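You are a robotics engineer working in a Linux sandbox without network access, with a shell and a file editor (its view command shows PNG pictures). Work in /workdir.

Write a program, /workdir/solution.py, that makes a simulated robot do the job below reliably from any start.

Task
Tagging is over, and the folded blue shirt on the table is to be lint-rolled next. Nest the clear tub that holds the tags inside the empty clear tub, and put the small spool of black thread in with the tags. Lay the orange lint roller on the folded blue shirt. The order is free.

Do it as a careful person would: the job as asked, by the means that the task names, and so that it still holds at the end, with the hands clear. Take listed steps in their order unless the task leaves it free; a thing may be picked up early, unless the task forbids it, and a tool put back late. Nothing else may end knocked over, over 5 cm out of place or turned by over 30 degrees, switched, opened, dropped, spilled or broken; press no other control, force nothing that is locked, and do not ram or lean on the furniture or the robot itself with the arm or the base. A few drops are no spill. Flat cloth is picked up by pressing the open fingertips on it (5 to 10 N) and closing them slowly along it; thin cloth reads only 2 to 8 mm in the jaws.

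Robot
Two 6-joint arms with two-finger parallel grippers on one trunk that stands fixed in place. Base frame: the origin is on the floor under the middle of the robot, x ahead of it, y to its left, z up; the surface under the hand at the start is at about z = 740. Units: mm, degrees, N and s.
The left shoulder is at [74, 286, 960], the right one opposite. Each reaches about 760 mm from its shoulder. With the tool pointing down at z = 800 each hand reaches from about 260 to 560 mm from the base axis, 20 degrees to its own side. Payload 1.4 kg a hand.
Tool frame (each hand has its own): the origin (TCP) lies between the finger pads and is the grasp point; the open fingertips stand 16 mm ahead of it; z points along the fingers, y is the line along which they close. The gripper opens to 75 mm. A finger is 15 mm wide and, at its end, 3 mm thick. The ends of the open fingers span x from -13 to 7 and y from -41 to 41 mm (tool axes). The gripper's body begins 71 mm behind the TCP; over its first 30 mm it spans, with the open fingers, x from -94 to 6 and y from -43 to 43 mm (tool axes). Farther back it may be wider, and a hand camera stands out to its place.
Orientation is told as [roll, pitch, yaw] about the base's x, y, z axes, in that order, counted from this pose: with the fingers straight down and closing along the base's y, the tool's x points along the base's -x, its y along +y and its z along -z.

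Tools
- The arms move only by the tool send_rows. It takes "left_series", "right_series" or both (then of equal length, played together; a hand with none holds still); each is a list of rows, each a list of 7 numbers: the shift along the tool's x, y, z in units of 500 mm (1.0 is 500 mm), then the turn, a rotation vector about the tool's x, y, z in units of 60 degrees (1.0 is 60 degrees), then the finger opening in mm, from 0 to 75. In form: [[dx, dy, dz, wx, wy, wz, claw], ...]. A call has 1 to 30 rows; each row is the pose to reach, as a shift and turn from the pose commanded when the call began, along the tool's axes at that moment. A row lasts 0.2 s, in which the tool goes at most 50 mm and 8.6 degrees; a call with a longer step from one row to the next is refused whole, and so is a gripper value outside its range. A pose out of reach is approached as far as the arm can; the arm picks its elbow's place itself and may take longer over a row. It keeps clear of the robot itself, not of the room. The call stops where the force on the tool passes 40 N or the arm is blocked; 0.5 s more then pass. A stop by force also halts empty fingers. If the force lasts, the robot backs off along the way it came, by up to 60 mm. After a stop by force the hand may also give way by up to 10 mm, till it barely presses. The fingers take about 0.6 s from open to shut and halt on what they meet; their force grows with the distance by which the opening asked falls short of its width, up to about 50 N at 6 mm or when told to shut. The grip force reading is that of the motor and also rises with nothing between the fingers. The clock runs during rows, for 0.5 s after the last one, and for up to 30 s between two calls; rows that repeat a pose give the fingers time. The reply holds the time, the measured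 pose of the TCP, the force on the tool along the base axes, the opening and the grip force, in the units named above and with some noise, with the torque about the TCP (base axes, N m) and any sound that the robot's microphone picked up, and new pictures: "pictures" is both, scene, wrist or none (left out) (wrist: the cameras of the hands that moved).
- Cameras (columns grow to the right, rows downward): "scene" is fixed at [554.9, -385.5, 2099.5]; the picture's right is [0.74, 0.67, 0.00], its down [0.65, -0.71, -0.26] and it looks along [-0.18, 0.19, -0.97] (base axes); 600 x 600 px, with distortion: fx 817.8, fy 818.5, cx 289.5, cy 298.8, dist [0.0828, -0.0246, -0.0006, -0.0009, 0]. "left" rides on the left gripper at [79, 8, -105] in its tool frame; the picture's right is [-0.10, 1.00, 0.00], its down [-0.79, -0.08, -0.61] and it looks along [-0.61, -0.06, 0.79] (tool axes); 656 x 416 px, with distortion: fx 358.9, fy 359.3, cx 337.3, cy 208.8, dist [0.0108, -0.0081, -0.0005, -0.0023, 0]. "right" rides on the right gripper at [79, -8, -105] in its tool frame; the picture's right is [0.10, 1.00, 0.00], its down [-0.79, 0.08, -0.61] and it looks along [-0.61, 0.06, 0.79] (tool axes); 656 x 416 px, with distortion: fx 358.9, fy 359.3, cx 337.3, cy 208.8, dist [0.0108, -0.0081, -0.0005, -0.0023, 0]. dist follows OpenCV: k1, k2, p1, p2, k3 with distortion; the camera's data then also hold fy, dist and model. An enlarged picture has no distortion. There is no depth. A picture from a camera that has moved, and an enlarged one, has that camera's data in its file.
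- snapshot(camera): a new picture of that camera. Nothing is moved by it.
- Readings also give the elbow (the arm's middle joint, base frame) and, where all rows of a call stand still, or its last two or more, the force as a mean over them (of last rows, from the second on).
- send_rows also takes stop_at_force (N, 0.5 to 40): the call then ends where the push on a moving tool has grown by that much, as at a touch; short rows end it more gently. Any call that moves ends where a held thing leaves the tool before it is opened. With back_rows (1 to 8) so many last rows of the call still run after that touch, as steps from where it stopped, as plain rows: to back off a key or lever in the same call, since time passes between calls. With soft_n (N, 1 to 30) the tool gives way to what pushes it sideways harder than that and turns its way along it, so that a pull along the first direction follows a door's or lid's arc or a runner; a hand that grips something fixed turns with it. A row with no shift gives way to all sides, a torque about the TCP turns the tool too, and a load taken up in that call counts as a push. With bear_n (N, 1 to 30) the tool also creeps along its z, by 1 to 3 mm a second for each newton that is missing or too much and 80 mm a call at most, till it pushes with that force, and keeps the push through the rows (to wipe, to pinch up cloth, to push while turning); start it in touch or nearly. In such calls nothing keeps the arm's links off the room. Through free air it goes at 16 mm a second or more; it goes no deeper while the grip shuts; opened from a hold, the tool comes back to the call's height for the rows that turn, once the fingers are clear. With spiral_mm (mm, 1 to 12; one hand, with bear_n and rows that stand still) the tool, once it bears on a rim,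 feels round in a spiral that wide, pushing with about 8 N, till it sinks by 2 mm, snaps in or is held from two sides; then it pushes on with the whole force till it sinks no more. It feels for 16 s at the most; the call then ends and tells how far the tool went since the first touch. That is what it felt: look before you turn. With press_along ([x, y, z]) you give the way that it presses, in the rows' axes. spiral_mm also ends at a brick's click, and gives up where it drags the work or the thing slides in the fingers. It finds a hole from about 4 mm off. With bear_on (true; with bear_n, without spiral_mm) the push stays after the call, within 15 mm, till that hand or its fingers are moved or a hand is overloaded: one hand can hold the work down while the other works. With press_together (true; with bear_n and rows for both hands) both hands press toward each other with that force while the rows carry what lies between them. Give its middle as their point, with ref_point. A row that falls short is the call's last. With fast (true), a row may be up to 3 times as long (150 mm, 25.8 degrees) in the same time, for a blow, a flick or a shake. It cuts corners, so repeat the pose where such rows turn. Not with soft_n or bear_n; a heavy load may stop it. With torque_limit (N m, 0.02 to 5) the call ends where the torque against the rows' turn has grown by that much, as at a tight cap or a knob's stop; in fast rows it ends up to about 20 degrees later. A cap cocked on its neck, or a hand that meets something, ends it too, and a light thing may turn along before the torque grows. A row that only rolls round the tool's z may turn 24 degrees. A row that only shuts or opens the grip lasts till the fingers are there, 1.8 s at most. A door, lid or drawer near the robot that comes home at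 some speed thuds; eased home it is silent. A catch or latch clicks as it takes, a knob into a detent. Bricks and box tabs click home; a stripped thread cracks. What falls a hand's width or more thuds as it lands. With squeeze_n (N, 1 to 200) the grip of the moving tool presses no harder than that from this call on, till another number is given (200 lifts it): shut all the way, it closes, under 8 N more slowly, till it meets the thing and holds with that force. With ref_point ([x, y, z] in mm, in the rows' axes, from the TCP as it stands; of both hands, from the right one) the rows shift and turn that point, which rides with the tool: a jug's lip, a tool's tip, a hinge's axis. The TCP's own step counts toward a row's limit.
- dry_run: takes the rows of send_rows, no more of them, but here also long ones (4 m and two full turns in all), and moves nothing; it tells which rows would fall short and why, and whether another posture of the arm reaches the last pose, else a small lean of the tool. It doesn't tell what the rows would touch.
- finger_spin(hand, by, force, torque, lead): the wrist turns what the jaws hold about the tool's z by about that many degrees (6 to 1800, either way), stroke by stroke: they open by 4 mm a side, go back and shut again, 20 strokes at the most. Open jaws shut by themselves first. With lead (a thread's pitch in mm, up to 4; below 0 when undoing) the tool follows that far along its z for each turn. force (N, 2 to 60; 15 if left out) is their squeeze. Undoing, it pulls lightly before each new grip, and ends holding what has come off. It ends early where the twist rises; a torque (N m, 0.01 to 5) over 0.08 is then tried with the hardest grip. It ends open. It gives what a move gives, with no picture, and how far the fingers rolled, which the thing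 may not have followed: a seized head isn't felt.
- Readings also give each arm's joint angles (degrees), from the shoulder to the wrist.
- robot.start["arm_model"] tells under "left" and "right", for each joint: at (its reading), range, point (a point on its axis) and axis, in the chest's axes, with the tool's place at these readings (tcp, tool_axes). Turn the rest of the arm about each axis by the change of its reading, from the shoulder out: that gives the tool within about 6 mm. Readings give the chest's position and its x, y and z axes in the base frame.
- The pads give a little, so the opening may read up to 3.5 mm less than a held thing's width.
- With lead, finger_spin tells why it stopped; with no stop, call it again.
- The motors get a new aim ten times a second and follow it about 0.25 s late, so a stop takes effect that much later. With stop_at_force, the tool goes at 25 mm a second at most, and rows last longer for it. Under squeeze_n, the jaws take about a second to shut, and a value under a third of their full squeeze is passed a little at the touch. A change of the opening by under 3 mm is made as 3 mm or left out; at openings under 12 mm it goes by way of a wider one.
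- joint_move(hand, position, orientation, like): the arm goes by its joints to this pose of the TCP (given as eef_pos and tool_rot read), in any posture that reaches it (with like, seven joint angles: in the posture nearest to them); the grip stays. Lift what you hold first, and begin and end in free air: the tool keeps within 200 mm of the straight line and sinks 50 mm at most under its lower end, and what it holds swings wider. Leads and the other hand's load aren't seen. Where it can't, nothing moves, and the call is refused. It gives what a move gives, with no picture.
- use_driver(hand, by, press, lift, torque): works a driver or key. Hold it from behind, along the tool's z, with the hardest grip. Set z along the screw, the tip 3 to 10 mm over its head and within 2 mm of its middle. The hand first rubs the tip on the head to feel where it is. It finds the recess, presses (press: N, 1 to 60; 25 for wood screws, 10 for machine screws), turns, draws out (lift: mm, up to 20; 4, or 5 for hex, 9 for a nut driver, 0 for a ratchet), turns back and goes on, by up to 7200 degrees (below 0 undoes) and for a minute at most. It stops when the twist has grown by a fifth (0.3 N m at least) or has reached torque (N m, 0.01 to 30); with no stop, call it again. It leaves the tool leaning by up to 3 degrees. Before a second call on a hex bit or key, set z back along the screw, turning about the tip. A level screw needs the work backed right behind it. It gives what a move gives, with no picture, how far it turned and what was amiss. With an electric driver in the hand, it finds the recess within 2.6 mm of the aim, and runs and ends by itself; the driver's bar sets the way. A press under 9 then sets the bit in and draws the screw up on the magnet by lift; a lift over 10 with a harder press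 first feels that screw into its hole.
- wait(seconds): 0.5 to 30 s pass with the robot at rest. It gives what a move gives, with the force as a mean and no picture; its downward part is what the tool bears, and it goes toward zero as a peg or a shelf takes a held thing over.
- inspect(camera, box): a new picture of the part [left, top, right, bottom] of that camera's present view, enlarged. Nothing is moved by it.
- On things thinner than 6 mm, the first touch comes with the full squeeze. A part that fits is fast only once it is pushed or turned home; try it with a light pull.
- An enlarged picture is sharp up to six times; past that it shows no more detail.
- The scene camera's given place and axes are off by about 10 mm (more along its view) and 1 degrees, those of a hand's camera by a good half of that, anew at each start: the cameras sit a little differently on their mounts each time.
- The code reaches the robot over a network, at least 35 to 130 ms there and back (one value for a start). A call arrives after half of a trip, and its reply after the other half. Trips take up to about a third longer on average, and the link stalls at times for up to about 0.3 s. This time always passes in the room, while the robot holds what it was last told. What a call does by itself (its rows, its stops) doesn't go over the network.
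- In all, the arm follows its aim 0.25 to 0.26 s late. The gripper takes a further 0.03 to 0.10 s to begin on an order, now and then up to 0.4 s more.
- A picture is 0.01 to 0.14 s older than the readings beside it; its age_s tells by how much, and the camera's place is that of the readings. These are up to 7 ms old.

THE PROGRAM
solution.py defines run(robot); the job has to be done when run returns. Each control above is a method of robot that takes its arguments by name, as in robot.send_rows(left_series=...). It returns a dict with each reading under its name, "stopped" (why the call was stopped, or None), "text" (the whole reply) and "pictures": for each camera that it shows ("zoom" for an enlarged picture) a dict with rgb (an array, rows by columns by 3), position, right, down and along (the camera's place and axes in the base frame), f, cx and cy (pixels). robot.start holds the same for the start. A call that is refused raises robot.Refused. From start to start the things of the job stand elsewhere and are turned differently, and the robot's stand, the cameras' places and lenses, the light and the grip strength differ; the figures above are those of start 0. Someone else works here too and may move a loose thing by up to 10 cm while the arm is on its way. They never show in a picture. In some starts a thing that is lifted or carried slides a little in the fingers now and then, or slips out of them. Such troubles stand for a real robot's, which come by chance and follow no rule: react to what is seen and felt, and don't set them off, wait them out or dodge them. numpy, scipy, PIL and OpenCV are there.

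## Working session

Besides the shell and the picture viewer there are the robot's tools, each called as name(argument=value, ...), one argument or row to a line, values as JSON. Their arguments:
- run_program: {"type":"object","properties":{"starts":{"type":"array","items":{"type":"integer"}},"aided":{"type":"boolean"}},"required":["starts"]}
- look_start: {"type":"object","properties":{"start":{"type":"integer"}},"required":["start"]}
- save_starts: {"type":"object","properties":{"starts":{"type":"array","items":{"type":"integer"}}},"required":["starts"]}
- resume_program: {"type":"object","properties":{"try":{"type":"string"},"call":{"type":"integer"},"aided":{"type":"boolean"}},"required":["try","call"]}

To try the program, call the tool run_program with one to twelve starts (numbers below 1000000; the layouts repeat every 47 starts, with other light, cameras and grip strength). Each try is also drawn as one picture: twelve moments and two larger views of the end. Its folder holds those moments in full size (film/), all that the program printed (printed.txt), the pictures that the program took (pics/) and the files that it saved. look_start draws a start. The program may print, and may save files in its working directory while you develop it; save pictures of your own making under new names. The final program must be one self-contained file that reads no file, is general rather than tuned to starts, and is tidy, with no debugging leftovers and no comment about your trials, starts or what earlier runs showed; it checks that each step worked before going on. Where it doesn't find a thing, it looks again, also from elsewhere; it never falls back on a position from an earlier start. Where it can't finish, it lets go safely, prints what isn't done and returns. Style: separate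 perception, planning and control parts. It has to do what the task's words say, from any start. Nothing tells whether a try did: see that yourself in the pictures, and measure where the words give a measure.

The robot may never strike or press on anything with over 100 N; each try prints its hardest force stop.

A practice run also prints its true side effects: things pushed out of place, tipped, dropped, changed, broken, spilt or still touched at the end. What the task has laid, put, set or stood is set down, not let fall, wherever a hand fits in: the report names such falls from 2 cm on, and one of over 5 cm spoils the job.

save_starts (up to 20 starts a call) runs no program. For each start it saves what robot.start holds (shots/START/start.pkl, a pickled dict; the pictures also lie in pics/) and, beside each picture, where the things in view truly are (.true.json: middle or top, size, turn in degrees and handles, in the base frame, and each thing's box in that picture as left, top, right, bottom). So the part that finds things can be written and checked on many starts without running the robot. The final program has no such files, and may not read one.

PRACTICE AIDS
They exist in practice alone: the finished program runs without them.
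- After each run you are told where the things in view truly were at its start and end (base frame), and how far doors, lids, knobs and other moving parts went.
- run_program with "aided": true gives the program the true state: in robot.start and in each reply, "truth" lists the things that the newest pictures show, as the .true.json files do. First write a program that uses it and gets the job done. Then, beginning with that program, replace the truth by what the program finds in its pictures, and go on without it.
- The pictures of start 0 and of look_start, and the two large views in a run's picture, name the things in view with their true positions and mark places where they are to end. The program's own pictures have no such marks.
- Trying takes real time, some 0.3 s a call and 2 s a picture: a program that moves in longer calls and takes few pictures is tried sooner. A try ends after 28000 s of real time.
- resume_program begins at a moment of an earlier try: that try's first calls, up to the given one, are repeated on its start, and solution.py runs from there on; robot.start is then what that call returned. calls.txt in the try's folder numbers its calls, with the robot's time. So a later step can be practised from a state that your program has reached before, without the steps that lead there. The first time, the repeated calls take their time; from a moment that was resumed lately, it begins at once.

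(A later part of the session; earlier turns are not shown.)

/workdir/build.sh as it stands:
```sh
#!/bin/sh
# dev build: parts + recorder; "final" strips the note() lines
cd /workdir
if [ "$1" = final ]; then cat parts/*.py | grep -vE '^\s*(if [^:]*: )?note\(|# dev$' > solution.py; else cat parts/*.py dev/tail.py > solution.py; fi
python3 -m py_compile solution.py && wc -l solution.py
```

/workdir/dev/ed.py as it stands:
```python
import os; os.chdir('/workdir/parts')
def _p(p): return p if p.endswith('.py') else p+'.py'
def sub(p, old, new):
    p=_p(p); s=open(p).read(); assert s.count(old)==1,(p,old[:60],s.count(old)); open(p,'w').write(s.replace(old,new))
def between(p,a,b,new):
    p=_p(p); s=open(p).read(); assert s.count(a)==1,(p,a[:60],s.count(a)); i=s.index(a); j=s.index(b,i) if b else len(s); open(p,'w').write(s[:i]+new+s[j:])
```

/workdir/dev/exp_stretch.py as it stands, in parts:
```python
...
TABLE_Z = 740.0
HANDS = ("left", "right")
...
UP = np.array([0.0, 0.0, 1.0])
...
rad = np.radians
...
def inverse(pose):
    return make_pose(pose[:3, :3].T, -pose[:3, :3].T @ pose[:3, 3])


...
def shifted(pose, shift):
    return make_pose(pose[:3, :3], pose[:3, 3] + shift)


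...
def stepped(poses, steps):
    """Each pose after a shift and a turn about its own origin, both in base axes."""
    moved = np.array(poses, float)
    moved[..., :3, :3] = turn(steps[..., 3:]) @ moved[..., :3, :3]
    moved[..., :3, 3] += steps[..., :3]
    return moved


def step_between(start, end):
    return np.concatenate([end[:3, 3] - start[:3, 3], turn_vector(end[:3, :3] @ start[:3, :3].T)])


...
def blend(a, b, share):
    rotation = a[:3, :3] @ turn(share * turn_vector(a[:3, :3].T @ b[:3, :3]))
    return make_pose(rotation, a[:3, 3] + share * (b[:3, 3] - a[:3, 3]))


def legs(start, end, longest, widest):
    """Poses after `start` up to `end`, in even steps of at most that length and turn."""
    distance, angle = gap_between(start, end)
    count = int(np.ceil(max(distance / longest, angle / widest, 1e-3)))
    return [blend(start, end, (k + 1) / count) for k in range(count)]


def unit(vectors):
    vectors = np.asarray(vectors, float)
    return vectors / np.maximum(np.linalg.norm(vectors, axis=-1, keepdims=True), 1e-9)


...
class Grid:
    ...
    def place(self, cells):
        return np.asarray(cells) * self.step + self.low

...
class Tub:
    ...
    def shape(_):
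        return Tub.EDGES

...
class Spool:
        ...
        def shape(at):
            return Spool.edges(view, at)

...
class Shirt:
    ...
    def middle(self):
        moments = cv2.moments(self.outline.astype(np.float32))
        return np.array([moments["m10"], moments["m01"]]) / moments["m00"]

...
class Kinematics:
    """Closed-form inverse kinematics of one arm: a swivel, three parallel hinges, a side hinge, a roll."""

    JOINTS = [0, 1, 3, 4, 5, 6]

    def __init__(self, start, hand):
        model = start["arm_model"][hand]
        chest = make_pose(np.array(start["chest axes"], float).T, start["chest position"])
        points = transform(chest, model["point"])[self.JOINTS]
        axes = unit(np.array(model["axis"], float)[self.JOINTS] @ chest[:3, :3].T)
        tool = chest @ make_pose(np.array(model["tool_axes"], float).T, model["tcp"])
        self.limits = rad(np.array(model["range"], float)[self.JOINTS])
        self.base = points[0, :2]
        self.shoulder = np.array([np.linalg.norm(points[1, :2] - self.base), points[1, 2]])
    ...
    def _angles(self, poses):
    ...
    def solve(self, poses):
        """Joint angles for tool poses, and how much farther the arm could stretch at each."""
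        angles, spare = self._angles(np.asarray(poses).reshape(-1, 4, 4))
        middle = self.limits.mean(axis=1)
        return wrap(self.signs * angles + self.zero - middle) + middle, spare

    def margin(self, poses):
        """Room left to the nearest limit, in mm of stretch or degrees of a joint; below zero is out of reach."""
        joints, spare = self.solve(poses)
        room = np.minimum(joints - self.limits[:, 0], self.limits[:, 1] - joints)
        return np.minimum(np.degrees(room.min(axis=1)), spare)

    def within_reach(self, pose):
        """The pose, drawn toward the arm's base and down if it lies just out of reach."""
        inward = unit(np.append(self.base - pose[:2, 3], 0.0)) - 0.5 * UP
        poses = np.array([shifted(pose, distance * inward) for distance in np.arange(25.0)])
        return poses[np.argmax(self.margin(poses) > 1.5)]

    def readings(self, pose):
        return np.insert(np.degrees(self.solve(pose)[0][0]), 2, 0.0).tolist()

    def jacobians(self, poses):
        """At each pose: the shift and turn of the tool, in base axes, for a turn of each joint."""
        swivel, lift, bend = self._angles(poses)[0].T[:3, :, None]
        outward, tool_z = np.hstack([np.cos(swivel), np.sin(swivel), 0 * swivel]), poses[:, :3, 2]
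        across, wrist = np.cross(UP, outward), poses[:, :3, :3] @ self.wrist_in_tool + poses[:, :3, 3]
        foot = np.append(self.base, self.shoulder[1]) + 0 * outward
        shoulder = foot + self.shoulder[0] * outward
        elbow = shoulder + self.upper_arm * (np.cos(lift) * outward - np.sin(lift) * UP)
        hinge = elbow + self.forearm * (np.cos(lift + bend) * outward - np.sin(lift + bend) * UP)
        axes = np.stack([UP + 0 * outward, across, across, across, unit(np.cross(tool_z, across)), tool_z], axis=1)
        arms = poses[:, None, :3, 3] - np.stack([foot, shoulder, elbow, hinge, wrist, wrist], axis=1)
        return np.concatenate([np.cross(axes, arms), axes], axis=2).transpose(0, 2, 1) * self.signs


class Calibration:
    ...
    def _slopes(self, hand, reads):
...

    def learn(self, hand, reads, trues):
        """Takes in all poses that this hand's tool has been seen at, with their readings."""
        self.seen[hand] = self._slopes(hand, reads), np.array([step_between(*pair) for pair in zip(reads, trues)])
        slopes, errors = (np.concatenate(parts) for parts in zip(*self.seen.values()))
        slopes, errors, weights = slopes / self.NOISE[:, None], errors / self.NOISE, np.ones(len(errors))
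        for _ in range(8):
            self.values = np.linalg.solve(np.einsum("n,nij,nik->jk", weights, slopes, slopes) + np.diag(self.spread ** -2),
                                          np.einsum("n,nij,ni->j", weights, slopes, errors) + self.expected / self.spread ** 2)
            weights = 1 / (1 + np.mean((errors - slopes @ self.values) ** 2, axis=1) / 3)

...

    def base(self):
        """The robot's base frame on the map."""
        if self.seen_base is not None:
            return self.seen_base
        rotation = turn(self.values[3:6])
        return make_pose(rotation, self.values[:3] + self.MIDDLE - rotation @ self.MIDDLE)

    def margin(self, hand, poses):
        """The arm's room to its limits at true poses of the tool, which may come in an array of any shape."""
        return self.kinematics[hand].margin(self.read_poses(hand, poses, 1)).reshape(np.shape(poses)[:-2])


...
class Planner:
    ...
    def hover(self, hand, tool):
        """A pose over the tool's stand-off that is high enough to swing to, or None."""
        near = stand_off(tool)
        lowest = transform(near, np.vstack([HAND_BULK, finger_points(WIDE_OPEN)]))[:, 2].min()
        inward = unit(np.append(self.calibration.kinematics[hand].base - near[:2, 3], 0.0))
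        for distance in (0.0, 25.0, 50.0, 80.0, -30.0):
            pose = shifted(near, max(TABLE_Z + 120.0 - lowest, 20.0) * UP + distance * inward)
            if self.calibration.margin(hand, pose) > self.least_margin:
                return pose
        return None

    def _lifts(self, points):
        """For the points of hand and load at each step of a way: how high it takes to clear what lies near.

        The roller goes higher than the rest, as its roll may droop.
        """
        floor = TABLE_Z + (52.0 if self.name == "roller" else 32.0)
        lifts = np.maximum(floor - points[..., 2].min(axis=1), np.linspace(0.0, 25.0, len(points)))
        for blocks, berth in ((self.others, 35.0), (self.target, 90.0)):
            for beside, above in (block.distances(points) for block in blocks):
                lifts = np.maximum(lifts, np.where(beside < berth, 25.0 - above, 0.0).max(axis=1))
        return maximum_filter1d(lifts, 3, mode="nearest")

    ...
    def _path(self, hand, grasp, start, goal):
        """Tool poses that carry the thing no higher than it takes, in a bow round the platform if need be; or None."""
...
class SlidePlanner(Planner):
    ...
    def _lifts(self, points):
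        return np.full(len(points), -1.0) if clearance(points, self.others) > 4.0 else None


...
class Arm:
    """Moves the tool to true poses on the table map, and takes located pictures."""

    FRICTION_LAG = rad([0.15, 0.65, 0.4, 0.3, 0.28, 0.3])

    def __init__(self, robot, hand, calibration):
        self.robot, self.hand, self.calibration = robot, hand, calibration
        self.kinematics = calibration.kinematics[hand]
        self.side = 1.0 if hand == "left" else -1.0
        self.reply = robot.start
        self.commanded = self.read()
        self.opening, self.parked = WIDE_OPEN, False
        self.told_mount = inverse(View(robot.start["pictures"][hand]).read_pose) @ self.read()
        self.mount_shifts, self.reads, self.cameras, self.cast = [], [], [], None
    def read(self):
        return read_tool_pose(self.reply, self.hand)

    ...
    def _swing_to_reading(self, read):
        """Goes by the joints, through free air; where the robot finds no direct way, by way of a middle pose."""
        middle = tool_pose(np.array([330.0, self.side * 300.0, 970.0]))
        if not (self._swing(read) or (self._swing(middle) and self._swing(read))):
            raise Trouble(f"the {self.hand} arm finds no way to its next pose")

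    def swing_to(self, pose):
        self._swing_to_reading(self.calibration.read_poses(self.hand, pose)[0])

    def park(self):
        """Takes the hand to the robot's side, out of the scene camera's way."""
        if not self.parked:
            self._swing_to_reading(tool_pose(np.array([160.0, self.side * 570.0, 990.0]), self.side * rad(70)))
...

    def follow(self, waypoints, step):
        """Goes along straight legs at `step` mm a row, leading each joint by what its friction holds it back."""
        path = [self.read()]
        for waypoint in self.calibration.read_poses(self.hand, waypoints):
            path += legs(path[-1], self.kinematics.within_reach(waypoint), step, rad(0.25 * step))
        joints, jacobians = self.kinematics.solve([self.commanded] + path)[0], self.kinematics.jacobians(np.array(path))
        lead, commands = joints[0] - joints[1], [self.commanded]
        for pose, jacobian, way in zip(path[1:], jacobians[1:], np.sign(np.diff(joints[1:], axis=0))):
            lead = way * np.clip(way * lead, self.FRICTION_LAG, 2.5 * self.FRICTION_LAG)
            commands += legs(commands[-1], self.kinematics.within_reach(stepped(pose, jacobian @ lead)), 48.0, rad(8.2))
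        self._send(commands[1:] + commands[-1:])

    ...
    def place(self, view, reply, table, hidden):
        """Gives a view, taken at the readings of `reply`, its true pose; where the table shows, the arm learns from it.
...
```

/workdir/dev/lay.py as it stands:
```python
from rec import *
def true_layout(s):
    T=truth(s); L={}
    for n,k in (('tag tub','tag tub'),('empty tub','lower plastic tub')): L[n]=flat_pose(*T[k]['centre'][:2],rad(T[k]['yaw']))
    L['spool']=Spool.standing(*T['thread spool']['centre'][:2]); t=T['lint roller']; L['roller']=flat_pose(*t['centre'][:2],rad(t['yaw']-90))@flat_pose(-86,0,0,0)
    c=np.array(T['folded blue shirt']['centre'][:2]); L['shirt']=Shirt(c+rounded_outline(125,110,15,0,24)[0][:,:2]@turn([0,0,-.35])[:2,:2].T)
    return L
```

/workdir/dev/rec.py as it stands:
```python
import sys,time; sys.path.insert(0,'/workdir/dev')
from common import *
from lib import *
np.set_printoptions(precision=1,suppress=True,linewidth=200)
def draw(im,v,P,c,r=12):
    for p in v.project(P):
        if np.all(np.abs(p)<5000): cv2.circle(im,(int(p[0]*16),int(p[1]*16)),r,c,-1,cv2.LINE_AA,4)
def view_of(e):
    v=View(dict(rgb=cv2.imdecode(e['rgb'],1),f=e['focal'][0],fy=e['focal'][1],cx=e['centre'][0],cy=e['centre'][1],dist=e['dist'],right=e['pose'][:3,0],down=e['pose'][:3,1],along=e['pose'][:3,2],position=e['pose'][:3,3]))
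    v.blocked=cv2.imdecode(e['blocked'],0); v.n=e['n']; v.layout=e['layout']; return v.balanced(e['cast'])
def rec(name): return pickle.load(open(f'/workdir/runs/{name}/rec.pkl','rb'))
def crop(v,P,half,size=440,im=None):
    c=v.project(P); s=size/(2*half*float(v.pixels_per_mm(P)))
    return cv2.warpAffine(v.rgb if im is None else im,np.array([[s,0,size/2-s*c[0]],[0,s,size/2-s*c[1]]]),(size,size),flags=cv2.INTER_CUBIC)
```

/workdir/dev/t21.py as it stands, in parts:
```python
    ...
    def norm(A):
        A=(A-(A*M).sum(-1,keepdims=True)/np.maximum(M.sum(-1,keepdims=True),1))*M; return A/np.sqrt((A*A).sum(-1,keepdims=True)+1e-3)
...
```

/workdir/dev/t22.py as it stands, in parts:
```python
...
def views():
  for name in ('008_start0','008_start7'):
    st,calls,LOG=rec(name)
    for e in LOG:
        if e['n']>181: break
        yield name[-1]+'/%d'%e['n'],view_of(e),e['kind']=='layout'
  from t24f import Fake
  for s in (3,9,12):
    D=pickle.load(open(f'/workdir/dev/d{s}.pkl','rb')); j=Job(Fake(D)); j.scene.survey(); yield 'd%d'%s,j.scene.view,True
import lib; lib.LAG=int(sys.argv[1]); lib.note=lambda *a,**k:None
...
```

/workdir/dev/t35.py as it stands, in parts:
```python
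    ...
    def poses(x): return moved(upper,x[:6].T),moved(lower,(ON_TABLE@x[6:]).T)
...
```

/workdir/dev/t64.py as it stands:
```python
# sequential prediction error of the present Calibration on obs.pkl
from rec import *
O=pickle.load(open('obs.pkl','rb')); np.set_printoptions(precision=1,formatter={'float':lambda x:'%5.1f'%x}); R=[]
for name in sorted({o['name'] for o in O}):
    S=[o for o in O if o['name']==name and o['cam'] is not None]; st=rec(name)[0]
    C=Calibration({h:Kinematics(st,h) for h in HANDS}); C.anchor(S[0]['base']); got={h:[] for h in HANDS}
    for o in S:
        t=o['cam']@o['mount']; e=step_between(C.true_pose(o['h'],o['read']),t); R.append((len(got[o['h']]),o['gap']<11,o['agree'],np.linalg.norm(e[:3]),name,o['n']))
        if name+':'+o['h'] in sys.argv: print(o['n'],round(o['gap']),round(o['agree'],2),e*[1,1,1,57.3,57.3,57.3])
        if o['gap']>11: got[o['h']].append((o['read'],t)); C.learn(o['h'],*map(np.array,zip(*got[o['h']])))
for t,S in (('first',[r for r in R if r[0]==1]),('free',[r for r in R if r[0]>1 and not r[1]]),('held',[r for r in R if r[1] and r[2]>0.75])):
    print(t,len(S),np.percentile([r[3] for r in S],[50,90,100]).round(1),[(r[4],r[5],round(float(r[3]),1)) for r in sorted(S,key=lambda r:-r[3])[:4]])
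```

```bash
cd /workdir/dev; python3 t15.py > /tmp/t15_before.txt 2>&1; python3 t64.py; cat > /tmp/e1.py <<'EOF'
import sys; sys.path.insert(0,'/workdir/dev')
from ed import *
between('40_kin','    def jacobians(self, poses):','        axes = np.stack([UP', '''    def _hinges(self, poses):
        """At each pose: the arm's outward direction, and the places of its three parallel hinges."""
        swivel, lift, bend = self._angles(poses)[0].T[:3, :, None]
        outward = np.hstack([np.cos(swivel), np.sin(swivel), 0 * swivel])
        shoulder = np.append(self.base, self.shoulder[1]) + self.shoulder[0] * outward
        elbow = shoulder + self.upper_arm * (np.cos(lift) * outward - np.sin(lift) * UP)
        return outward, shoulder, elbow, elbow + self.forearm * (np.cos(lift + bend) * outward - np.sin(lift + bend) * UP)

    def stretch(self, poses):
        """At each pose: the line from the shoulder to the last parallel hinge, and the elbow's distance from it."""
        _, shoulder, elbow, hinge = self._hinges(poses)
        return hinge - shoulder, np.linalg.norm(np.cross(elbow - shoulder, unit(hinge - shoulder)), axis=1)

    def elbow_turns(self, poses, lengthenings):
        """How far the robot's control straightens the elbow when it means to lengthen the arm by so much."""
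        levers = self.stretch(poses)[1]
        return lengthenings * levers / (levers ** 2 + self.DAMPING ** 2)

    def jacobians(self, poses):
        """At each pose: the shift and turn of the tool, in base axes, for a turn of each joint."""
        outward, shoulder, elbow, hinge = self._hinges(poses)
        across, tool_z = np.cross(UP, outward), poses[:, :3, 2]
        foot, wrist = shoulder - self.shoulder[0] * outward, poses[:, :3, :3] @ self.wrist_in_tool + poses[:, :3, 3]
''')
sub('40_kin','''    JOINTS = [0, 1, 3, 4, 5, 6]
''','''    JOINTS = [0, 1, 3, 4, 5, 6]
    DAMPING = 20.0
''')
between('40_kin','    def learn(self, hand, reads, trues):','    def base(self):','''    def lengthenings(self, hand, reads):
        """By how much the arm has to be longer than it reads, for the tool's place to be true in the middle."""
        first = len(self.MAP_SPREAD) + len(self.ARM_SPREAD) * HANDS.index(hand)
        return -unit(self.kinematics[hand].stretch(reads)[0]) @ self.at_middle[hand][:3] @ self.values[first:first + 6]

    def _shortfalls(self, hand, reads):
        """The part of the error that isn't linear: an arm near full stretch comes out shorter than it is meant to."""
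        spans, levers = self.kinematics[hand].stretch(reads)
        wanted = self.lengthenings(hand, reads)
        turns = self.kinematics[hand].elbow_turns(reads, wanted)
        shifts = unit(spans) * (turns * levers - wanted)[:, None] - spans * turns[:, None] ** 2 / 8
        return np.hstack([shifts, 0 * shifts])

    def learn(self, hand, reads, trues):
        """Takes in all poses that this hand's tool has been seen at, with their readings."""
        self.seen[hand] = reads, np.array([step_between(*pair) for pair in zip(reads, trues)])
        slopes = np.concatenate([self._slopes(hand, reads) for hand, (reads, _) in self.seen.items()]) / self.NOISE[:, None]
        weights = np.ones(len(slopes))
        for _ in range(8):
            errors = np.concatenate([seen - self._shortfalls(hand, reads) for hand, (reads, seen) in self.seen.items()]) / self.NOISE
            self.values = np.linalg.solve(np.einsum("n,nij,nik->jk", weights, slopes, slopes) + np.diag(self.spread ** -2),
                                          np.einsum("n,nij,ni->j", weights, slopes, errors) + self.expected / self.spread ** 2)
            weights = 1 / (1 + np.mean((errors - slopes @ self.values) ** 2, axis=1) / 3)

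    def true_pose(self, hand, read):
        return stepped(read, (self._slopes(hand, read[None]) @ self.values + self._shortfalls(hand, read[None]))[0])

    def read_poses(self, hand, trues, rounds=3):
        trues = np.asarray(trues).reshape(-1, 4, 4)
        reads = inverse(self.base()) @ trues
        for _ in range(rounds):
            reads = stepped(trues, -self._slopes(hand, reads) @ self.values)
            places = reads[:, :3, 3].copy()
            for _ in range(rounds + 1):
                reads[:, :3, 3] = places - self._shortfalls(hand, reads)[:, :3]
        return reads

''')
between('40_kin','        return self.kinematics[hand].margin(self.read_poses(hand, poses, 1))',None,'''        arm = self.kinematics[hand]
        margins = np.minimum(arm.margin(self.read_poses(hand, poses, 1)), arm.margin(inverse(self.base()) @ poses) + 2.0)
        return margins.reshape(np.shape(poses)[:-2])
''')
sub('40_kin','''"""The arm's room to its limits at true poses of the tool, which may come in an array of any shape."""''','''"""The arm's room to its limits, as read and in truth, at true poses of the tool in an array of any shape."""''')
EOF
python3 /tmp/e1.py; python3 t64.py; python3 t15.py > /tmp/t15_after.txt 2>&1; cat /tmp/t15_after.txt; diff <(sed 's/ [0-9.]*s$//' /tmp/t15_before.txt) <(sed 's/ [0-9.]*s$//' /tmp/t15_after.txt)
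```

```text
first 10 [  1.4   3.7   4.8] [('014_start21', 49, 4.8), ('014_start11', 14, 3.6), ('014_start6', 49, 2.6), ('014_start20', 14, 1.5)]
free 57 [  1.5   2.9   7.8] [('014_start18', 52, 7.8), ('014_start18', 30, 5.1), ('014_start11', 132, 4.7), ('014_start20', 31, 3.1)]
held 23 [  1.8   2.8   8.7] [('014_start6', 107, 8.7), ('014_start11', 100, 3.0), ('014_start11', 93, 2.8), ('014_start11', 75, 2.8)]
first 10 [  1.4   3.7   4.9] [('014_start21', 49, 4.9), ('014_start11', 14, 3.6), ('014_start6', 49, 1.8), ('014_start20', 14, 1.5)]
free 57 [  1.5   2.9   7.8] [('014_start18', 52, 7.8), ('014_start11', 132, 5.3), ('014_start18', 30, 5.0), ('014_start19', 51, 3.3)]
held 23 [  1.5   2.8  10.6] [('014_start6', 107, 10.6), ('014_start11', 100, 3.0), ('014_start11', 93, 2.8), ('014_start11', 75, 2.8)]
 1 | spo r c 0.2 w28 tilt  8 m 30 19 z  77 | tag l c 7.0 w 6 tilt 34 m 71 30 z  76 | rol r c 2.3 w26 tilt 24 m 38 73 z  52 2.6s
 2 | spo l c 0.0 w28 tilt  0 m 54 48 z  77 | tag l c 0.0 w 6 tilt 13 m 55 44 z  77 | rol l c 3.9 w26 tilt 37 m 53 24 z  52 3.4s
slide ('left', np.float64(4.794109453930005), array([32., 28.,  0.]), np.float64(25.0), np.float64(12.477981278628494), array([228.5, 488.3, 788.1]))
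 3 | spo l c 0.0 w28 tilt  0 m 33 54 z  77 | tag l c 0.0 w 6 tilt 13 m 32 24 z  76 | rol l c 3.9 w26 tilt 37 m 39 21 z  52 7.2s
 4 | spo r c 3.2 w28 tilt  8 m  4 22 z  78 | tag l c 0.2 w 6 tilt 13 m 56 47 z  77 | rol r c 7.0 w 5 tilt 24 m 31 36 z  52 1.1s
 7 | spo r c 0.0 w28 tilt  0 m 48 40 z  77 | tag r c 0.6 w 6 tilt 15 m 44 14 z  77 | rol r c 8.2 w 5 tilt 40 m 42 41 z  52 1.6s
 9 | spo r c 0.0 w28 tilt  0 m 56 39 z  77 | tag l c 4.3 w 6 tilt 42 m 60 34 z  77 | rol r c 1.8 w26 tilt 12 m 54 57 z  52 2.3s
10 | spo r c 0.0 w28 tilt  0 m 54 31 z  77 | tag l c 1.1 w 6 tilt 15 m 40 56 z  76 | rol NONE [612. -28.] 25 1.8s
12 | spo r c 0.0 w28 tilt  0 m 48 55 z  77 | tag r c 0.4 w 6 tilt 13 m 45 34 z  76 | rol r c 3.6 w26 tilt 33 m 21 57 z  52 1.9s
14 | spo r c 0.0 w28 tilt  0 m 32 36 z  77 | tag l c 7.8 w 6 tilt 42 m 73 38 z  76 | rol r c 5.0 w26 tilt 44 m 13 48 z  52 1.3s
16 | spo r c 0.0 w28 tilt  0 m 56 38 z  77 | tag l c 3.5 w 6 tilt 15 m  5 26 z  76 | rol r c 4.9 w26 tilt 45 m 22 52 z  52 1.7s
26 | spo r c 0.0 w28 tilt  0 m 55 32 z  77 | tag l c 0.7 w 6 tilt 15 m 42 21 z  76 | rol r c 8.1 w 5 tilt 40 m 27 35 z  52 1.5s
31 | spo l c 0.0 w28 tilt  0 m 45 53 z  77 | tag l c 0.0 w 6 tilt 13 m 50 51 z  77 | rol l c 5.3 w26 tilt 47 m 58 17 z  52 2.7s
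37 | spo r c 0.0 w28 tilt  0 m 49 44 z  77 | tag l c 0.3 w 6 tilt 13 m 53 31 z  77 | rol r c 7.3 w 5 tilt 24 m 22 36 z  52 1.6s
38 | spo r c 0.0 w28 tilt  0 m 54 35 z  77 | tag l c 4.3 w 6 tilt 42 m 63 37 z  76 | rol r c 8.0 w 5 tilt 40 m 27 55 z  52 1.4s
```

```bash
cd /workdir/dev; cat > /tmp/e2.py <<'EOF'
import sys; sys.path.insert(0,'/workdir/dev')
from ed import *
sub('60_arm','''    FRICTION_LAG = rad([0.15, 0.65, 0.4, 0.3, 0.28, 0.3])
''','''    FRICTION_LAG = rad([0.15, 0.65, 0.4, 0.3, 0.28, 0.3])
    CREEP = rad(5.0)        # per second: how fast the elbow takes up a change in its error
''')
sub('60_arm','''    def swing_to(self, pose):
        self._swing_to_reading(self.calibration.read_poses(self.hand, pose)[0])
''','''    def swing_to(self, pose):
        """Swings there, and gives the elbow the time that it may need to creep into place."""
        reads = np.array([self.read(), self.calibration.read_poses(self.hand, pose)[0]])
        self._swing_to_reading(reads[1])
        self.reply = self.robot.wait(seconds=0.5 + float(np.ptp(self.kinematics.elbow_turns(reads, 30.0))) / self.CREEP)
''')
between('60_arm','    def follow(self, waypoints, step):','        joints, jacobians =','''    def _path(self, waypoints, step):
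        """Readings for the rows along straight legs: `step` mm apart, and closer where the elbow has to creep."""
        path = [self.read()]
        for waypoint in self.calibration.read_poses(self.hand, waypoints):
            path += legs(path[-1], self.kinematics.within_reach(waypoint), step, rad(0.25 * step))
        turns = self.kinematics.elbow_turns(np.array(path), self.calibration.lengthenings(self.hand, np.array(path)))
        counts = 1 + (np.abs(np.diff(turns)) / (0.2 * self.CREEP)).astype(int)
        return path[:1] + [blend(a, b, (k + 1) / count) for a, b, count in zip(path, path[1:], counts) for k in range(count)]

    def follow(self, waypoints, step):
        """Goes along straight legs, leading each joint by what its friction holds it back."""
        path = self._path(waypoints, step)
''')
between('50_plan','        for distance in (0.0, 25.0, 50.0, 80.0, -30.0):','    def _lifts(self, points):\n        """For','''        poses = np.array([shifted(near, max(TABLE_Z + 120.0 - lowest, 20.0) * UP + distance * inward)
                          for distance in (0.0, 25.0, 50.0, 80.0, -30.0)])
        margins = self.calibration.margin(hand, poses)
        return poses[np.argmax(np.minimum(margins, 15.0))] if margins.max() > self.least_margin else None

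''')
EOF
python3 /tmp/e2.py; cd ..; ./build.sh; cat dev/t56.py; cat dev/lg.sh; dev/lg.sh 015_start24 | cut -c1-220
```

```text
2507 solution.py
# register every recorded look (also with a tub held) -> obs.pkl ; for runs >= 014
from rec import *
import re,glob,io,contextlib,os
from multiprocessing import Pool
def one(name):
    st,calls,LOG=rec(name); E=[e for e in LOG if e['kind']=='layout']; txt=open(f'/workdir/runs/{name}/log.txt').read()
    b=re.search(r'platform \[(\S+) (\S+)\] (\S+)',txt).groups()
    L=[l for l in txt.splitlines() if re.match(r'@\d+ look (left|right|scene)',l)]; K=[e for e in LOG if e['kind']=='look']; out=[]; cur=None
    shifts={h:[] for h in HANDS}
    for e,l in zip(K,L):
        h=l.split()[2]
        if h=='scene': continue
        s=([x for x in E if x['n']<=e['n']] or E)[-1]
        if s is not cur: cur=s; lay={k:p for k,p in s['layout'].items() if k!='shirt'}; T=TableMap(view_of(s),bodies_of(lay))
        told=inverse(View(st['pictures'][h]).read_pose)@read_tool_pose(st,h)
        first=not(calls[e['n']-1][0]=='snapshot' and calls[e['n']-1][1]['camera']==h)
        r=st if first else next(r for n,k,r in calls[:e['n']][::-1] if h+'_eef_pos' in r)
        read=e['read_pose']@told; gap=r[h+'_finger_gap']; v=view_of(e)
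        if gap>74.5:
            w=view_of(e); w.blocked[:]=0; w.pose=e['read_pose']; f=find_open_fingers(w,read)
            if f.share>0.75: shifts[h].append((inverse(w.pose)@f.pose)[:3,3]-told[:3,3])
        hid=bodies_of(lay)
        if gap<11:
            tool=v.pose@told; hid=hid+[transform(tool,lattice((110,110),(130,130),(0,1))+[0,0,z]) for z in (0,)] if False else hid
        model=v.pose; ok=T.locate(v,True,hid)
        out.append(dict(name=name,h=h,n=e['n'],gap=gap,read=read,cam=v.pose if ok else None,model=model,agree=getattr(v,'agreement',0),told=told,joints=r[h+'_joint angles'],base=flat_pose(float(b[0]),float(b[1]),rad(float(b[2])),0.)))
    for o in out: o['mount']=shifted(o['told'],np.median(shifts[o['h']],axis=0) if shifts[o['h']] else 0.)
    return out
if __name__=='__main__':
    O=pickle.load(open('obs.pkl','rb')) if os.path.exists('obs.pkl') else []
    names=[d.split('/')[-1] for d in sorted(glob.glob('/workdir/runs/0*')) if d.split('/')[-1]>='014' and os.path.exists(d+'/rec.pkl')]
    O+=sum(Pool(2).map(one,[n for n in names if n not in {o['name'] for o in O}]),[]); pickle.dump(O,open('obs.pkl','wb'))
#!/bin/sh
# compact log: lg.sh run [from to]
awk -v a=${2:-0} -v b=${3:-99999} '{n=substr($1,2)+0} n>=a && n<=b' /workdir/runs/$1/log.txt | grep -vE '^@[0-9]+ (  move|gap|spool|roller|handle)' | cut -c1-${4:-200}
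@11 height [451.0 -142.1 734.0] 0.94 1.00 734.7 0.87
@11 height [354.3 137.5 728.0] 0.95 0.73 728.5 0.90
@11 platform [23.9 -4.8] -0.42 0.70 0.61 26
@11 tubs (((tag tub) [450.5 -142.5] 0.94 1.00) ((empty tub tag tub) [451.0 -141.5] 0.76 1.00) ((empty tub) [355.0 137.0] 0.93 0.73) ((empty tub) [208.5 -676.0] 0.84 0.29))
@11 look left 0.83 [-6.7 -5.5 2.7] 2.50 left 0.10 1
@11 look right 0.78 [-0.9 -4.8 4.8] 6.0 left 0.47 1
@11 layout {tag tub: [427.6 -134.6 740.0], empty tub: [330.1 144.2 740.0], spool: [315.5 -293.5 761.3], roller: [596.9 -308.1 740.0], shirt: [424.8 -541.6]} (False False False)
@11 plan spool right Move False 0.00 28.0 tilt 0.00 [334.3 -300.6 767.3] [450.5 -142.5 769.3] (842.0 844.0 844.0 844.0)
@14 look right 0.83 [-0.6 -0.3 -0.6] 0.06 left 0.41 2
@14 confirm spool [1.3 -0.1 0.0] 0.07 0.89 1.00
@14 sight 69.5 [0.2 0.0 -0.4]
@18 look right 0.74 [0.4 -0.3 0.3] 0.17 left 0.31 3
@18 confirm spool [-0.4 0.3 0.0] 0.06 0.86 1.00
@18 sight 64.5 [-0.1 -0.0 0.1]
@25 look right 0.76 [0.0 0.9 -0.7] 0.11 left 0.73 3
@26 lookout [-60.0 120.0 12.0]
@30 look right 0.81 [-0.5 -0.9 -0.5] 0.48 left 0.40 3
@30 confirm tag tub [0.6 -0.4 0.0] 0.00 0.95 0.65
@30 sight 48.4 [0.0 -0.0 -0.1]
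@33 down [-2.1 0.7 -2.9] 24.7 (-2.20 -0.80 1.30)
@46 tubs (((tag tub) [450.5 -142.5] 0.94 1.00) ((empty tub tag tub) [451.0 -141.5] 0.76 1.00) ((empty tub) [355.0 137.0] 0.93 0.73) ((empty tub) [208.5 -667.5] 0.83 0.29))
@46 layout {tag tub: [427.6 -134.6 740.0], empty tub: [330.1 144.2 740.0], spool: [425.3 -132.8 769.3], roller: [596.9 -308.1 740.0], shirt: [424.7 -541.6]} (True False False)
@46 plan tag tub right Nesting False 1.14 5.5 tilt 20.5 [462.1 -83.6 789.8] [355.0 137.0 760.5] (864.0 866.0 866.0 866.0 866.0 866.0)
@49 look right 0.77 [-3.0 0.6 -2.4] 0.52 left 0.86 4
@49 confirm empty tub [-1.1 0.2 0.0] 0.50 0.96 0.58
@49 sight 47.3 [0.1 0.1 -0.1]
@49 plan tag tub right Nesting False 1.13 5.5 tilt 20.5 [462.1 -83.6 789.8] [355.9 136.4 760.5] (864.0 866.0 866.0 866.0 866.0)
@52 look right 0.82 [-1.4 0.7 0.9] 0.09 left 1.10 5
@52 confirm tag tub [0.2 -1.0 0.0] 0.50 0.96 0.60
@52 sight 47.5 [0.3 -0.2 -0.4]
@56 look right 0.79 [-1.6 1.6 0.3] 0.33 left 1.73 6
@56 confirm tag tub [-1.3 -1.3 0.0] 0.00 0.96 0.62
@56 sight 42.6 [0.7 -0.6 -0.8]
@64 look right None [0.0 0.0 0.0] 0.00 left 0.00 6
@64 held [0.2 -0.6 -0.1] [0.4 0.4 -0.1] 0.96 0.48
@65 lookout [120.0 -90.0 12.0]
@69 look right None [0.0 0.0 0.0] 0.00 left 0.00 6
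@69 held [0.4 -1.6 -0.1] [0.4 0.2 -0.3] 0.98 0.47
@69 confirm empty tub [-0.4 -2.2 0.0] 0.00 0.94 0.25
@69 sight 47.6 [-0.1 0.8 -0.9]
@72 look right None [0.0 0.0 0.0] 0.00 left 0.00 6
@72 held [0.0 -1.0 -0.5] [0.4 0.5 -0.1] 1.00 0.48
@74 down [-0.5 -0.5 -0.9] 5.2 (0.50 1.80 1.30)
@76 look right None [0.0 0.0 0.0] 0.00 left 0.00 6
@76 held [0.4 -1.4 -0.9] [0.3 0.2 -0.2] 0.94 0.47
@76 seated [-0.8 -0.7 -1.2] 0.74
@89 tubs (((empty tub tag tub) [355.0 137.0] 0.84 0.73) ((empty tub) [208.5 -676.0] 0.84 0.29) ((empty tub) [210.0 -495.0] 0.75 0.27))
@89 pair [354.8 137.0 753.7] 2.74 0.92 0.69 [355.6 136.7] 0.91 0.73
@98 tubs (((empty tub tag tub) [355.0 137.0] 0.84 0.73) ((empty tub) [208.5 -676.0] 0.84 0.29) ((empty tub) [209.5 -516.0] 0.81 0.27))
@98 pair [355.2 137.3 754.0] 3.0 0.92 0.69 [355.5 136.5] 0.91 0.73
@101 look right 0.86 [0.3 -0.4 0.2] 0.17 left 0.46 7
@104 look right 0.88 [-0.7 -0.7 0.9] 0.19 left 0.92 7
@107 look right 0.83 [1.5 -1.5 0.7] 0.24 left 1.49 7
@110 look right 0.85 [0.6 -0.6 -0.3] 0.24 left 0.72 7
@113 look right 0.90 [-0.0 0.7 -0.4] 0.38 left 0.57 7
@116 look right 0.89 [0.5 -1.0 0.1] 0.38 left 0.81 7
@120 look left 0.61 [-0.6 -22.1 20.9] 8.6 left 30.0 2
@123 look left 0.86 [1.2 0.6 2.9] 0.21 left 0.91 3
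@126 look left 0.86 [0.4 0.4 -0.8] 0.31 left 0.60 4
@127 layout {empty tub: [330.1 144.2 740.0], tag tub: [330.1 144.2 756.0], roller: [596.9 -308.1 740.0], shirt: [424.7 -541.5]} (False True False)
@127 plan roller right Laying False 0.70 26.0 tilt 12.0 [512.4 -314.2 766.5] [508.4 -556.3 744.0] (819.0 819.0 819.0 819.0 819.0)
@130 look right 0.89 [-1.7 1.0 0.4] 0.25 left 1.53 7
@130 confirm roller [-2.1 -0.2 0.0] 0.44 0.92 0.91
@134 look right 0.87 [-1.0 1.1 0.3] 0.28 left 1.17 7
@134 confirm roller [-2.6 -0.8 0.0] 1.57 0.53 0.82
@142 look right 0.84 [-0.9 0.6 -1.2] 0.30 left 1.28 7
@144 lay 45.0 [-0.4 0.7 -1.5] (-2.30 1.40 -0.40)
@145 lay 30.0 [-3.6 3.6 -3.6] (0.30 -0.90 1.50)
@147 down [-0.7 1.0 -2.9] 25.7 (-3.6 2.30 2.30)
@160 tubs (((empty tub tag tub) [355.0 137.0] 0.84 0.73) ((empty tub) [208.5 -671.0] 0.84 0.29) ((empty tub) [209.5 -516.0] 0.81 0.27))
@160 pair [355.3 137.6 753.6] 3.1 0.92 0.69 [355.6 136.6] 0.91 0.73
@169 tubs (((empty tub tag tub) [355.0 137.0] 0.84 0.73) ((empty tub) [208.5 -673.0] 0.84 0.29) ((empty tub) [209.5 -518.5] 0.81 0.27))
@169 pair [355.4 137.5 753.6] 3.2 0.92 0.69 [355.6 136.6] 0.91 0.73
@172 look right 0.86 [-0.1 -0.5 0.2] 0.22 left 0.51 7
@175 look right 0.87 [-0.7 -1.0 1.5] 0.24 left 1.70 7
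@178 look right 0.84 [0.5 -1.0 0.1] 0.23 left 0.91 7
@181 look right 0.84 [0.3 -0.1 -0.3] 0.21 left 0.37 7
@184 look right 0.90 [0.1 0.6 -0.2] 0.24 left 0.52 7
@187 look right 0.93 [0.7 -0.6 0.5] 0.31 left 0.88 7
@191 look left 0.64 [-1.5 -0.7 -0.5] 0.55 left 0.55 5
@194 look left 0.86 [0.5 0.1 1.1] 0.23 left 0.84 6
@197 look left 0.85 [0.0 0.1 -0.7] 0.25 left 0.49 7
@198 layout {empty tub: [330.1 144.2 740.0], tag tub: [330.1 144.2 756.0], roller: [496.4 -551.7 740.0], shirt: [424.4 -541.0]} (False True True)
```

```bash
cd /workdir; cat parts/35_layout.py; cat parts/25_fit.py
```

```text
# ======================================================================================
# Perception: the layout, a dict from each thing's name to its pose (for the shirt, its outline)
# ======================================================================================

WORK_AREA = Grid([30.0, -820.0], [980.0, 780.0], 2.0)
BODIES = {"tag tub": Tub.body(), "empty tub": Tub.body(), "spool": Spool.body(), "roller": Roller.body()}


def bodies_of(layout):
    return [transform(pose, BODIES[name]) for name, pose in layout.items() if name in BODIES]


def grid_around(pose, half):
    return Grid(pose[:2, 3] - half, pose[:2, 3] + half, 2.0)


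def best_fit(fits, least):
    return max((fit for fit in fits if fit.share > least and fit.in_view > 0.3), key=lambda fit: fit.share, default=None)


def find_level_tubs(view, grid):
    """The tubs that stand level, singly or nested, and how well the picture bears out the one with the tags."""
    found, fits, share = {}, [], 0.0
    for pose in Tub.places(view, grid):
        single = Tub.fit(view, pose, 20.0)
        if Tub.dark_share(view, single.pose) < 0.08:
            fits.append((single, {"empty tub": single.pose}))
        else:
            nest = Tub.match(view, pose, 20.0, (0.0, Tub.NESTED_RISE))
            fits += [(single, {"tag tub": single.pose}),
                     (nest, {"empty tub": nest.pose, "tag tub": raised(nest.pose, Tub.NESTED_RISE)})]
    note("tubs", [(list(tubs), fit.pose[:2, 3], fit.share, fit.in_view) for fit, tubs in fits if fit.share > 0.7])
    fits = [(fit, tubs) for fit, tubs in fits if fit.share > max(0.8, 1.0 - 0.3 * fit.in_view) and fit.in_view > 0.35]
    nest_bonus = 0.04 * (grid is WORK_AREA and all("tag tub" in tubs for _, tubs in fits))
    for fit, tubs in sorted(fits, key=lambda item: -item[0].share - nest_bonus * len(item[1])):
        if all(gap_between(fit.pose, pose)[0] > 110.0 for pose in found.values()) and not set(tubs) & set(found):
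            found.update(tubs)
            share = fit.share if "tag tub" in tubs else share
    return found, share


def find_tubs(view, grid, before):
    """Both tubs. Unless they plainly stand apart, a tag tub that lies askew is looked for as well."""
    found, share = find_level_tubs(view, grid)
    likely, nested = {**before, **found}, len(found) == 2 and tubs_are_nested(found)
    if not {"tag tub", "empty tub"} <= set(likely) or (len(found) == 2 and share > 0.85 and not nested):
        return found
    searches = ((likely["tag tub"], 9.0), (levelled(likely["tag tub"], TABLE_Z + 24.0), 38.0))
    upper, lower = max((Tub.fit_pair(view, pose, likely["empty tub"], span) for pose, span in searches),
                       key=lambda fits: fits[0].share + fits[1].share)
    note("pair", upper.pose[:3, 3], np.degrees(tilt_of(upper.pose)), upper.share, upper.in_view, lower.pose[:2, 3], lower.share, lower.in_view)
    if nested and (upper.share < share + 0.07 or upper.pose[2, 3] < TABLE_Z + Tub.NESTED_RISE + 4.0):
        return found
    if upper.share > max(share + 0.04, 0.78) and upper.in_view > 0.35 and Tub.dark_share(view, upper.pose) > 0.08:
        found["tag tub"] = upper.pose
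        if lower.share > 0.75:
            found["empty tub"] = lower.pose
    return found


def is_inside(spool, tub):
    x, y, _ = transform(inverse(tub), spool[:3, 3])
    return rounded_distance(x, y, *Tub.FLANGE_IN[:3]) < -6.0


def find_spool(view, grid, tub):
    """On the table or in the tub. There a standing spool is given a head start, as the wall and the tags blur its edges."""
    fits = Spool.search(view, grid)
    if tub is not None:
        floor = tub @ flat_pose(0.0, 0.0, 0.0, Tub.TAGS_Z - TABLE_Z)
        inside = [Fit(floor @ fit.pose, fit.share + 0.1 * Spool.stands(fit.pose), fit.in_view)
                  for fit in Spool.search(view.in_frame(floor), grid_around(np.eye(4), 120.0))]
        fits = [fit for fit in fits if not is_inside(fit.pose, tub)] + [fit for fit in inside if is_inside(fit.pose, tub)]
    note("spool", [(fit.pose[:3, 3], Spool.stands(fit.pose), fit.share) for fit in sorted(fits, key=lambda fit: -fit.share)[:3]])
    fit = best_fit(fits, 0.68)
    return {"spool": fit.pose} if fit else {}


def find_roller(view, grid):
    fit = best_fit([fit for fit in Roller.search(view, grid) if Roller.handle_evidence(view, fit.pose) > 0.13], 0.62)
    note("roller", fit and (fit.pose[:2, 3], fit.share, Roller.handle_evidence(view, fit.pose)))
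    return {"roller": fit.pose} if fit else {}


def find_things(view, grid, names, before):
    """Those of the named things that the view shows within the grid; `before` is the layout as last known."""
    found = find_tubs(view, grid, before) if {"tag tub", "empty tub"} & set(names) else {}
    if "spool" in names:
        found.update(find_spool(view, grid, {**before, **found}.get("tag tub")))
    if "roller" in names:
        found.update(find_roller(view, grid))
    if "shirt" in names:
        found["shirt"] = Shirt.search(view, grid, found.get("roller"))
    return {name: pose for name, pose in found.items() if pose is not None}


def across_sight(view, name, known, seen):
    """The seen pose without its shift along the line of sight, which a small error in the camera's height makes large."""
    points = transform(seen, BODIES[name])
    shown = view.sees(view.project(points))
    sight = unit(np.average(points, axis=0, weights=shown + 0.01) - view.pose[:3, 3])
    note("sight", np.degrees(np.arcsin(-sight[2])), (seen - known)[:3, 3] @ sight * sight)
    return shifted(seen, (known - seen)[:3, 3] @ sight * sight * [1.0, 1.0, 0.0])


def confirm(view, name, layout):
    """The thing's exact pose if a hand's view shows it about where the layout has it, else None."""
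    pose, (kind, least) = layout[name], {"spool": (Spool, 0.55), "roller": (Roller, 0.55)}.get(name, (Tub, 0.8))
    if name == "tag tub" and Tub.is_askew(pose) and "empty tub" in layout:
        fit = Tub.fit_pair(view, pose, layout["empty tub"], 9.0)[0]
    else:
        fit = kind.fit(view, pose, 12.0)
    note("confirm", name, (inverse(pose) @ fit.pose)[:3, 3], np.degrees(gap_between(pose, fit.pose)[1]), fit.share, fit.in_view)
    if kind is not Roller:
        least -= 0.12 * is_near(fit.pose, pose, 4.0, 2.0)
        return across_sight(view, name, pose, fit.pose) if fit.share > least and fit.in_view > 0.2 else None
    note("handle", Roller.handle_evidence(view, pose))
    if fit.share > least and fit.in_view > 0.6:
        return shifted(pose, fit.pose[:3, 3] - pose[:3, 3])
    return pose if Roller.frame_shows(view, pose) else None


def tubs_are_nested(layout):
    x, y, z = transform(inverse(layout["empty tub"]), layout["tag tub"][:3, 3])
    return np.hypot(x, y) < 8.0 and z < Tub.NESTED_RISE + 5.0 and tilt_of(layout["tag tub"]) < rad(5)


def spool_is_with_tags(layout):
    return is_inside(layout["spool"], layout["tag tub"])


def roller_is_on_shirt(layout):
    return layout["shirt"].depth_of(transform(layout["roller"], Roller.FEET)).min() > 5.0


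class SceneCamera:
    """The fixed camera. Its first survey sets the map that all poses refer to."""

    PART = 0.35

    def __init__(self, robot):
        self.robot, self.lens = robot, View(robot.start["pictures"]["scene"])
        self.size = np.array([self.lens.width, self.lens.height])
        self.view = self.cast = self.table = self.base = None

    def _enlarged(self, corner):
        """A part of the picture; its upper left corner is given in shares of the whole."""
        corner = np.clip(corner, 0.0, 1.0 - self.PART)
        box = np.rint([corner * self.size, (corner + self.PART) * self.size]).astype(int)
        return self.robot.inspect(camera="scene", box=box.ravel().tolist())["pictures"]["zoom"]

    def glance(self, pose):
        """An enlarged view of what lies round this pose."""
        view = View(self._enlarged(self.lens.project(pose[:3, 3], self.view.pose) / self.size - self.PART / 2))
        view.pose = self.view.pose
        return view.balanced(self.cast)

    def survey(self, before):
        view = stitch([self._enlarged(corner) for corner in itertools.product(np.linspace(0.0, 1.0 - self.PART, 3), repeat=2)])
        if self.view is None:
            self.cast = colour_cast(view)
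            heights = (Tub.seeming_height(view, pose) for pose in Tub.places(view.balanced(self.cast), WORK_AREA))
            heights = list(itertools.islice(filter(None, heights), 2)) or [TABLE_Z]
            view.pose = raised(view.pose, TABLE_Z - np.mean(heights))
            self.base = Platform.search(view)
        else:
            view.balanced(self.cast).pose = self.view.pose
        layout = find_things(view, WORK_AREA, THINGS, before)
        self.view, self.table = view, TableMap(view, bodies_of(layout))
        return layout

    def bare_table(self, room, lifted=np.zeros((0, 3))):
        """A test of which points lie over bare table, with that much room, once the body `lifted` is gone."""
        bare = wood_mask(self.view).astype(np.uint8)
        gone = np.zeros_like(bare)
        fill_hull(self.view, gone, lifted)
        bare, seen = WORK_AREA.render(self.view, bare | cv2.dilate(gone, disc(6)), TABLE_Z)
        bare = cv2.morphologyEx(bare * seen, cv2.MORPH_CLOSE, disc(2))
        bare = cv2.erode(bare, disc(room / WORK_AREA.step), borderValue=0)
        return lambda points: sample(bare, WORK_AREA.cells(points)) > 0

# ======================================================================================
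# Perception: fitting the edges of a known shape
# ======================================================================================

@dataclass
class Edges:
    """Points on a thing's edges, each with the edge's direction and the way to its paler side."""
    points: np.ndarray
    along: np.ndarray
    paler: np.ndarray

    @staticmethod
    def join(parts):
        return Edges(*(np.concatenate([getattr(part, name) for part in parts])
                       for name in ("points", "along", "paler")))

    def part(self, index):
        return Edges(self.points[index], self.along[index], self.paler[index])

    def moved(self, pose):
        return Edges(transform(pose, self.points), self.along @ pose[:3, :3].T, self.paler @ pose[:3, :3].T)


@dataclass
class Fit:
    pose: np.ndarray
    share: float = 0.0      # of the edge points in view, the share that lies on an edge of the picture
    in_view: float = 0.0    # the share of the edge points that is in view


ON_TABLE = np.eye(6)[:, [0, 1, 5]]
UPRIGHT = np.eye(6)[:, [0, 1, 2, 5]]
FREE = np.eye(6)


def rounded_outline(half_x, half_y, radius, z, count):
    """Evenly spaced points of a rounded rectangle, with their outward normals."""
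    core = np.array([half_x - radius, half_y - radius])
    angles = np.concatenate([np.linspace(k, k + 1, 24) for k in range(4)]) * np.pi / 2
    corners = np.repeat(core * [[1, 1], [-1, 1], [-1, -1], [1, -1]], 24, axis=0)
    path = corners + radius * np.stack([np.cos(angles), np.sin(angles)], axis=1)
    path, angles = np.vstack([path, path[:1]]), np.append(angles, 2 * np.pi)
    length = np.concatenate([[0.0], np.cumsum(np.linalg.norm(np.diff(path, axis=0), axis=1) + 1e-9)])
    at = (np.arange(count) + 0.5) / count * length[-1]
    angles = np.interp(at, length, angles)
    points = np.stack([np.interp(at, length, path[:, 0]), np.interp(at, length, path[:, 1]), np.full(count, z)], axis=1)
    return points, np.stack([np.cos(angles), np.sin(angles), np.zeros(count)], axis=1)


def ring_edges(ring, count, pale_inside):
    points, outward = rounded_outline(*ring, count)
    return Edges(points, np.cross(UP, outward), -outward if pale_inside else outward)


def project_edges(view, edges, pose):
    """Pixels of the edge points, and their normals in the picture, pointing to the paler side."""
    pixels = view.project(transform(pose, edges.points))
    along = unit(view.project(transform(pose, edges.points + edges.along)) - pixels)
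    paler = view.project(transform(pose, edges.points + edges.paler)) - pixels
    normals = np.stack([-along[:, 1], along[:, 0]], axis=1)
    return pixels, normals * np.sign(np.sum(normals * paler, axis=1))[:, None]


def find_edges(view, image, edges, pose, reach_mm, least):
    """For each edge point, how far along its normal the picture grows paler, and how sharply."""
    pixels, normals = project_edges(view, edges, pose)
    scale = view.pixels_per_mm(transform(pose, edges.points))
    reach = np.maximum(reach_mm * scale, 2.0)
    offsets = reach[:, None] * np.linspace(-1, 1, 21)
    sideways = np.stack([-normals[:, 1], normals[:, 0]], axis=1)[:, None]
    spots = pixels[:, None] + offsets[..., None] * normals[:, None]
    half = np.clip(0.6 * scale, 1.0, 2.0)[:, None, None] * normals[:, None]
    rise = np.mean([sample(image, spots + side * sideways + half) - sample(image, spots + side * sideways - half)
                    for side in (-2.0, 0.0, 2.0)], axis=0)
    peaks = (rise[:, 1:-1] >= rise[:, :-2]) & (rise[:, 1:-1] > rise[:, 2:])
    liking = np.where(peaks, np.minimum(rise[:, 1:-1], 4 * least), 0.0) * (1 - 0.6 * np.linspace(-0.9, 0.9, 19) ** 2)
    index, best = np.arange(len(pixels)), 1 + np.argmax(liking, axis=1)
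    before, at, after = (rise[index, best + k] for k in (-1, 0, 1))
    between = np.clip(0.5 * (after - before) / np.maximum(2 * at - before - after, 1e-6), -0.5, 0.5)
    visible = view.sees(pixels, 4) & view.sees(spots[:, 0]) & view.sees(spots[:, -1])
    found = visible & (liking.max(axis=1) > 0) & (at > least)
    return pixels, normals, offsets[index, best] + between * reach / 10, reach, visible, found


def fit_edges(view, image, shape, pose, freedom=ON_TABLE, reaches=(4.0, 3.0, 2.0, 1.5, 1.5), least=0.05):
    """Moves the pose till the edges of `shape(pose)` lie on the image's.

    The columns of `freedom` are the steps that it may take; the shorter one is, the more it is held back.
    """
    steps = freedom.T * [1.0, 1.0, 1.0, 0.01, 0.01, 0.01]
    total = np.zeros(len(steps))
    for reach_mm in reaches:
        edges = shape(pose)
        pixels, normals, offsets, reach, _, found = find_edges(view, image, edges, pose, reach_mm, least)
        if found.sum() < 12:
            return Fit(pose)
        motions = [view.project(transform(stepped(pose, step), edges.points)) - pixels for step in steps]
        slopes = np.sum(np.array(motions) * normals, axis=2).T[found]
        change, weight = np.zeros(len(steps)), np.ones(len(slopes))
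        for _ in range(4):
            weighted = slopes * weight[:, None]
            change = np.linalg.solve(weighted.T @ slopes + 0.05 * np.eye(len(steps)),
                                     weighted.T @ offsets[found] - 0.05 * total)
            weight = 1 / (1 + ((offsets[found] - slopes @ change) / (0.25 * reach[found])) ** 2) ** 1.5
        pose, total = stepped(pose, change @ steps), total + change
    _, _, offsets, reach, visible, found = find_edges(view, image, shape(pose), pose, 1.5, least)
    close = found & (np.abs(offsets) < 0.6 * reach)
    return Fit(pose, close.sum() / max(visible.sum(), 1), visible.mean())


def edge_evidence(view, image, edges, poses, blur_px, cap):
    """For many poses at once: the mean capped rise of the image across the edges."""
    smooth = blur(image, blur_px)
    rises = np.dstack(np.gradient(smooth)[::-1]) * (2.5 * blur_px)
    scores = []
    for chunk in np.array_split(np.asarray(poses), max(1, len(poses) * len(edges.points) // 150000)):
        local = inverse(view.pose) @ chunk
        at, ahead, paler = (view.pixels(points @ local[:, :3, :3].transpose(0, 2, 1) + local[:, None, :3, 3])
                            for points in (edges.points, edges.points + edges.along, edges.points + edges.paler))
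        normals = unit((ahead - at)[..., ::-1] * [-1, 1])
        normals *= np.sign(np.sum(normals * (paler - at), axis=-1, keepdims=True))
        rise = np.clip(np.sum(sample(rises, at) * normals, axis=-1) / cap, -0.5, 1.0)
        visible = view.sees(at)
        scores.append((rise * visible).sum(axis=1) / np.maximum(visible.sum(axis=1), 0.3 * len(edges.points)))
    return np.concatenate(scores)


def poses_around(pose, shifts, turns=((0.0, 0.0, 0.0),)):
    """The pose with every combination of the given shifts and turns about its own origin."""
    shifts = np.asarray(shifts, float)
    poses = np.tile(np.eye(4), (len(turns), len(shifts), 1, 1))
    poses[:, :, :3, :3] = (turn(np.asarray(turns, float)) @ pose[:3, :3])[:, None]
    poses[:, :, :3, 3] = pose[:3, 3] + shifts
    return poses.reshape(-1, 4, 4)


def lattice(*axes):
    """All points of a lattice; each axis is given as (half range, step)."""
    values = [np.arange(-int(half / step), int(half / step) + 1) * step for half, step in axes]
    return np.array(list(itertools.product(*values)), float)
```

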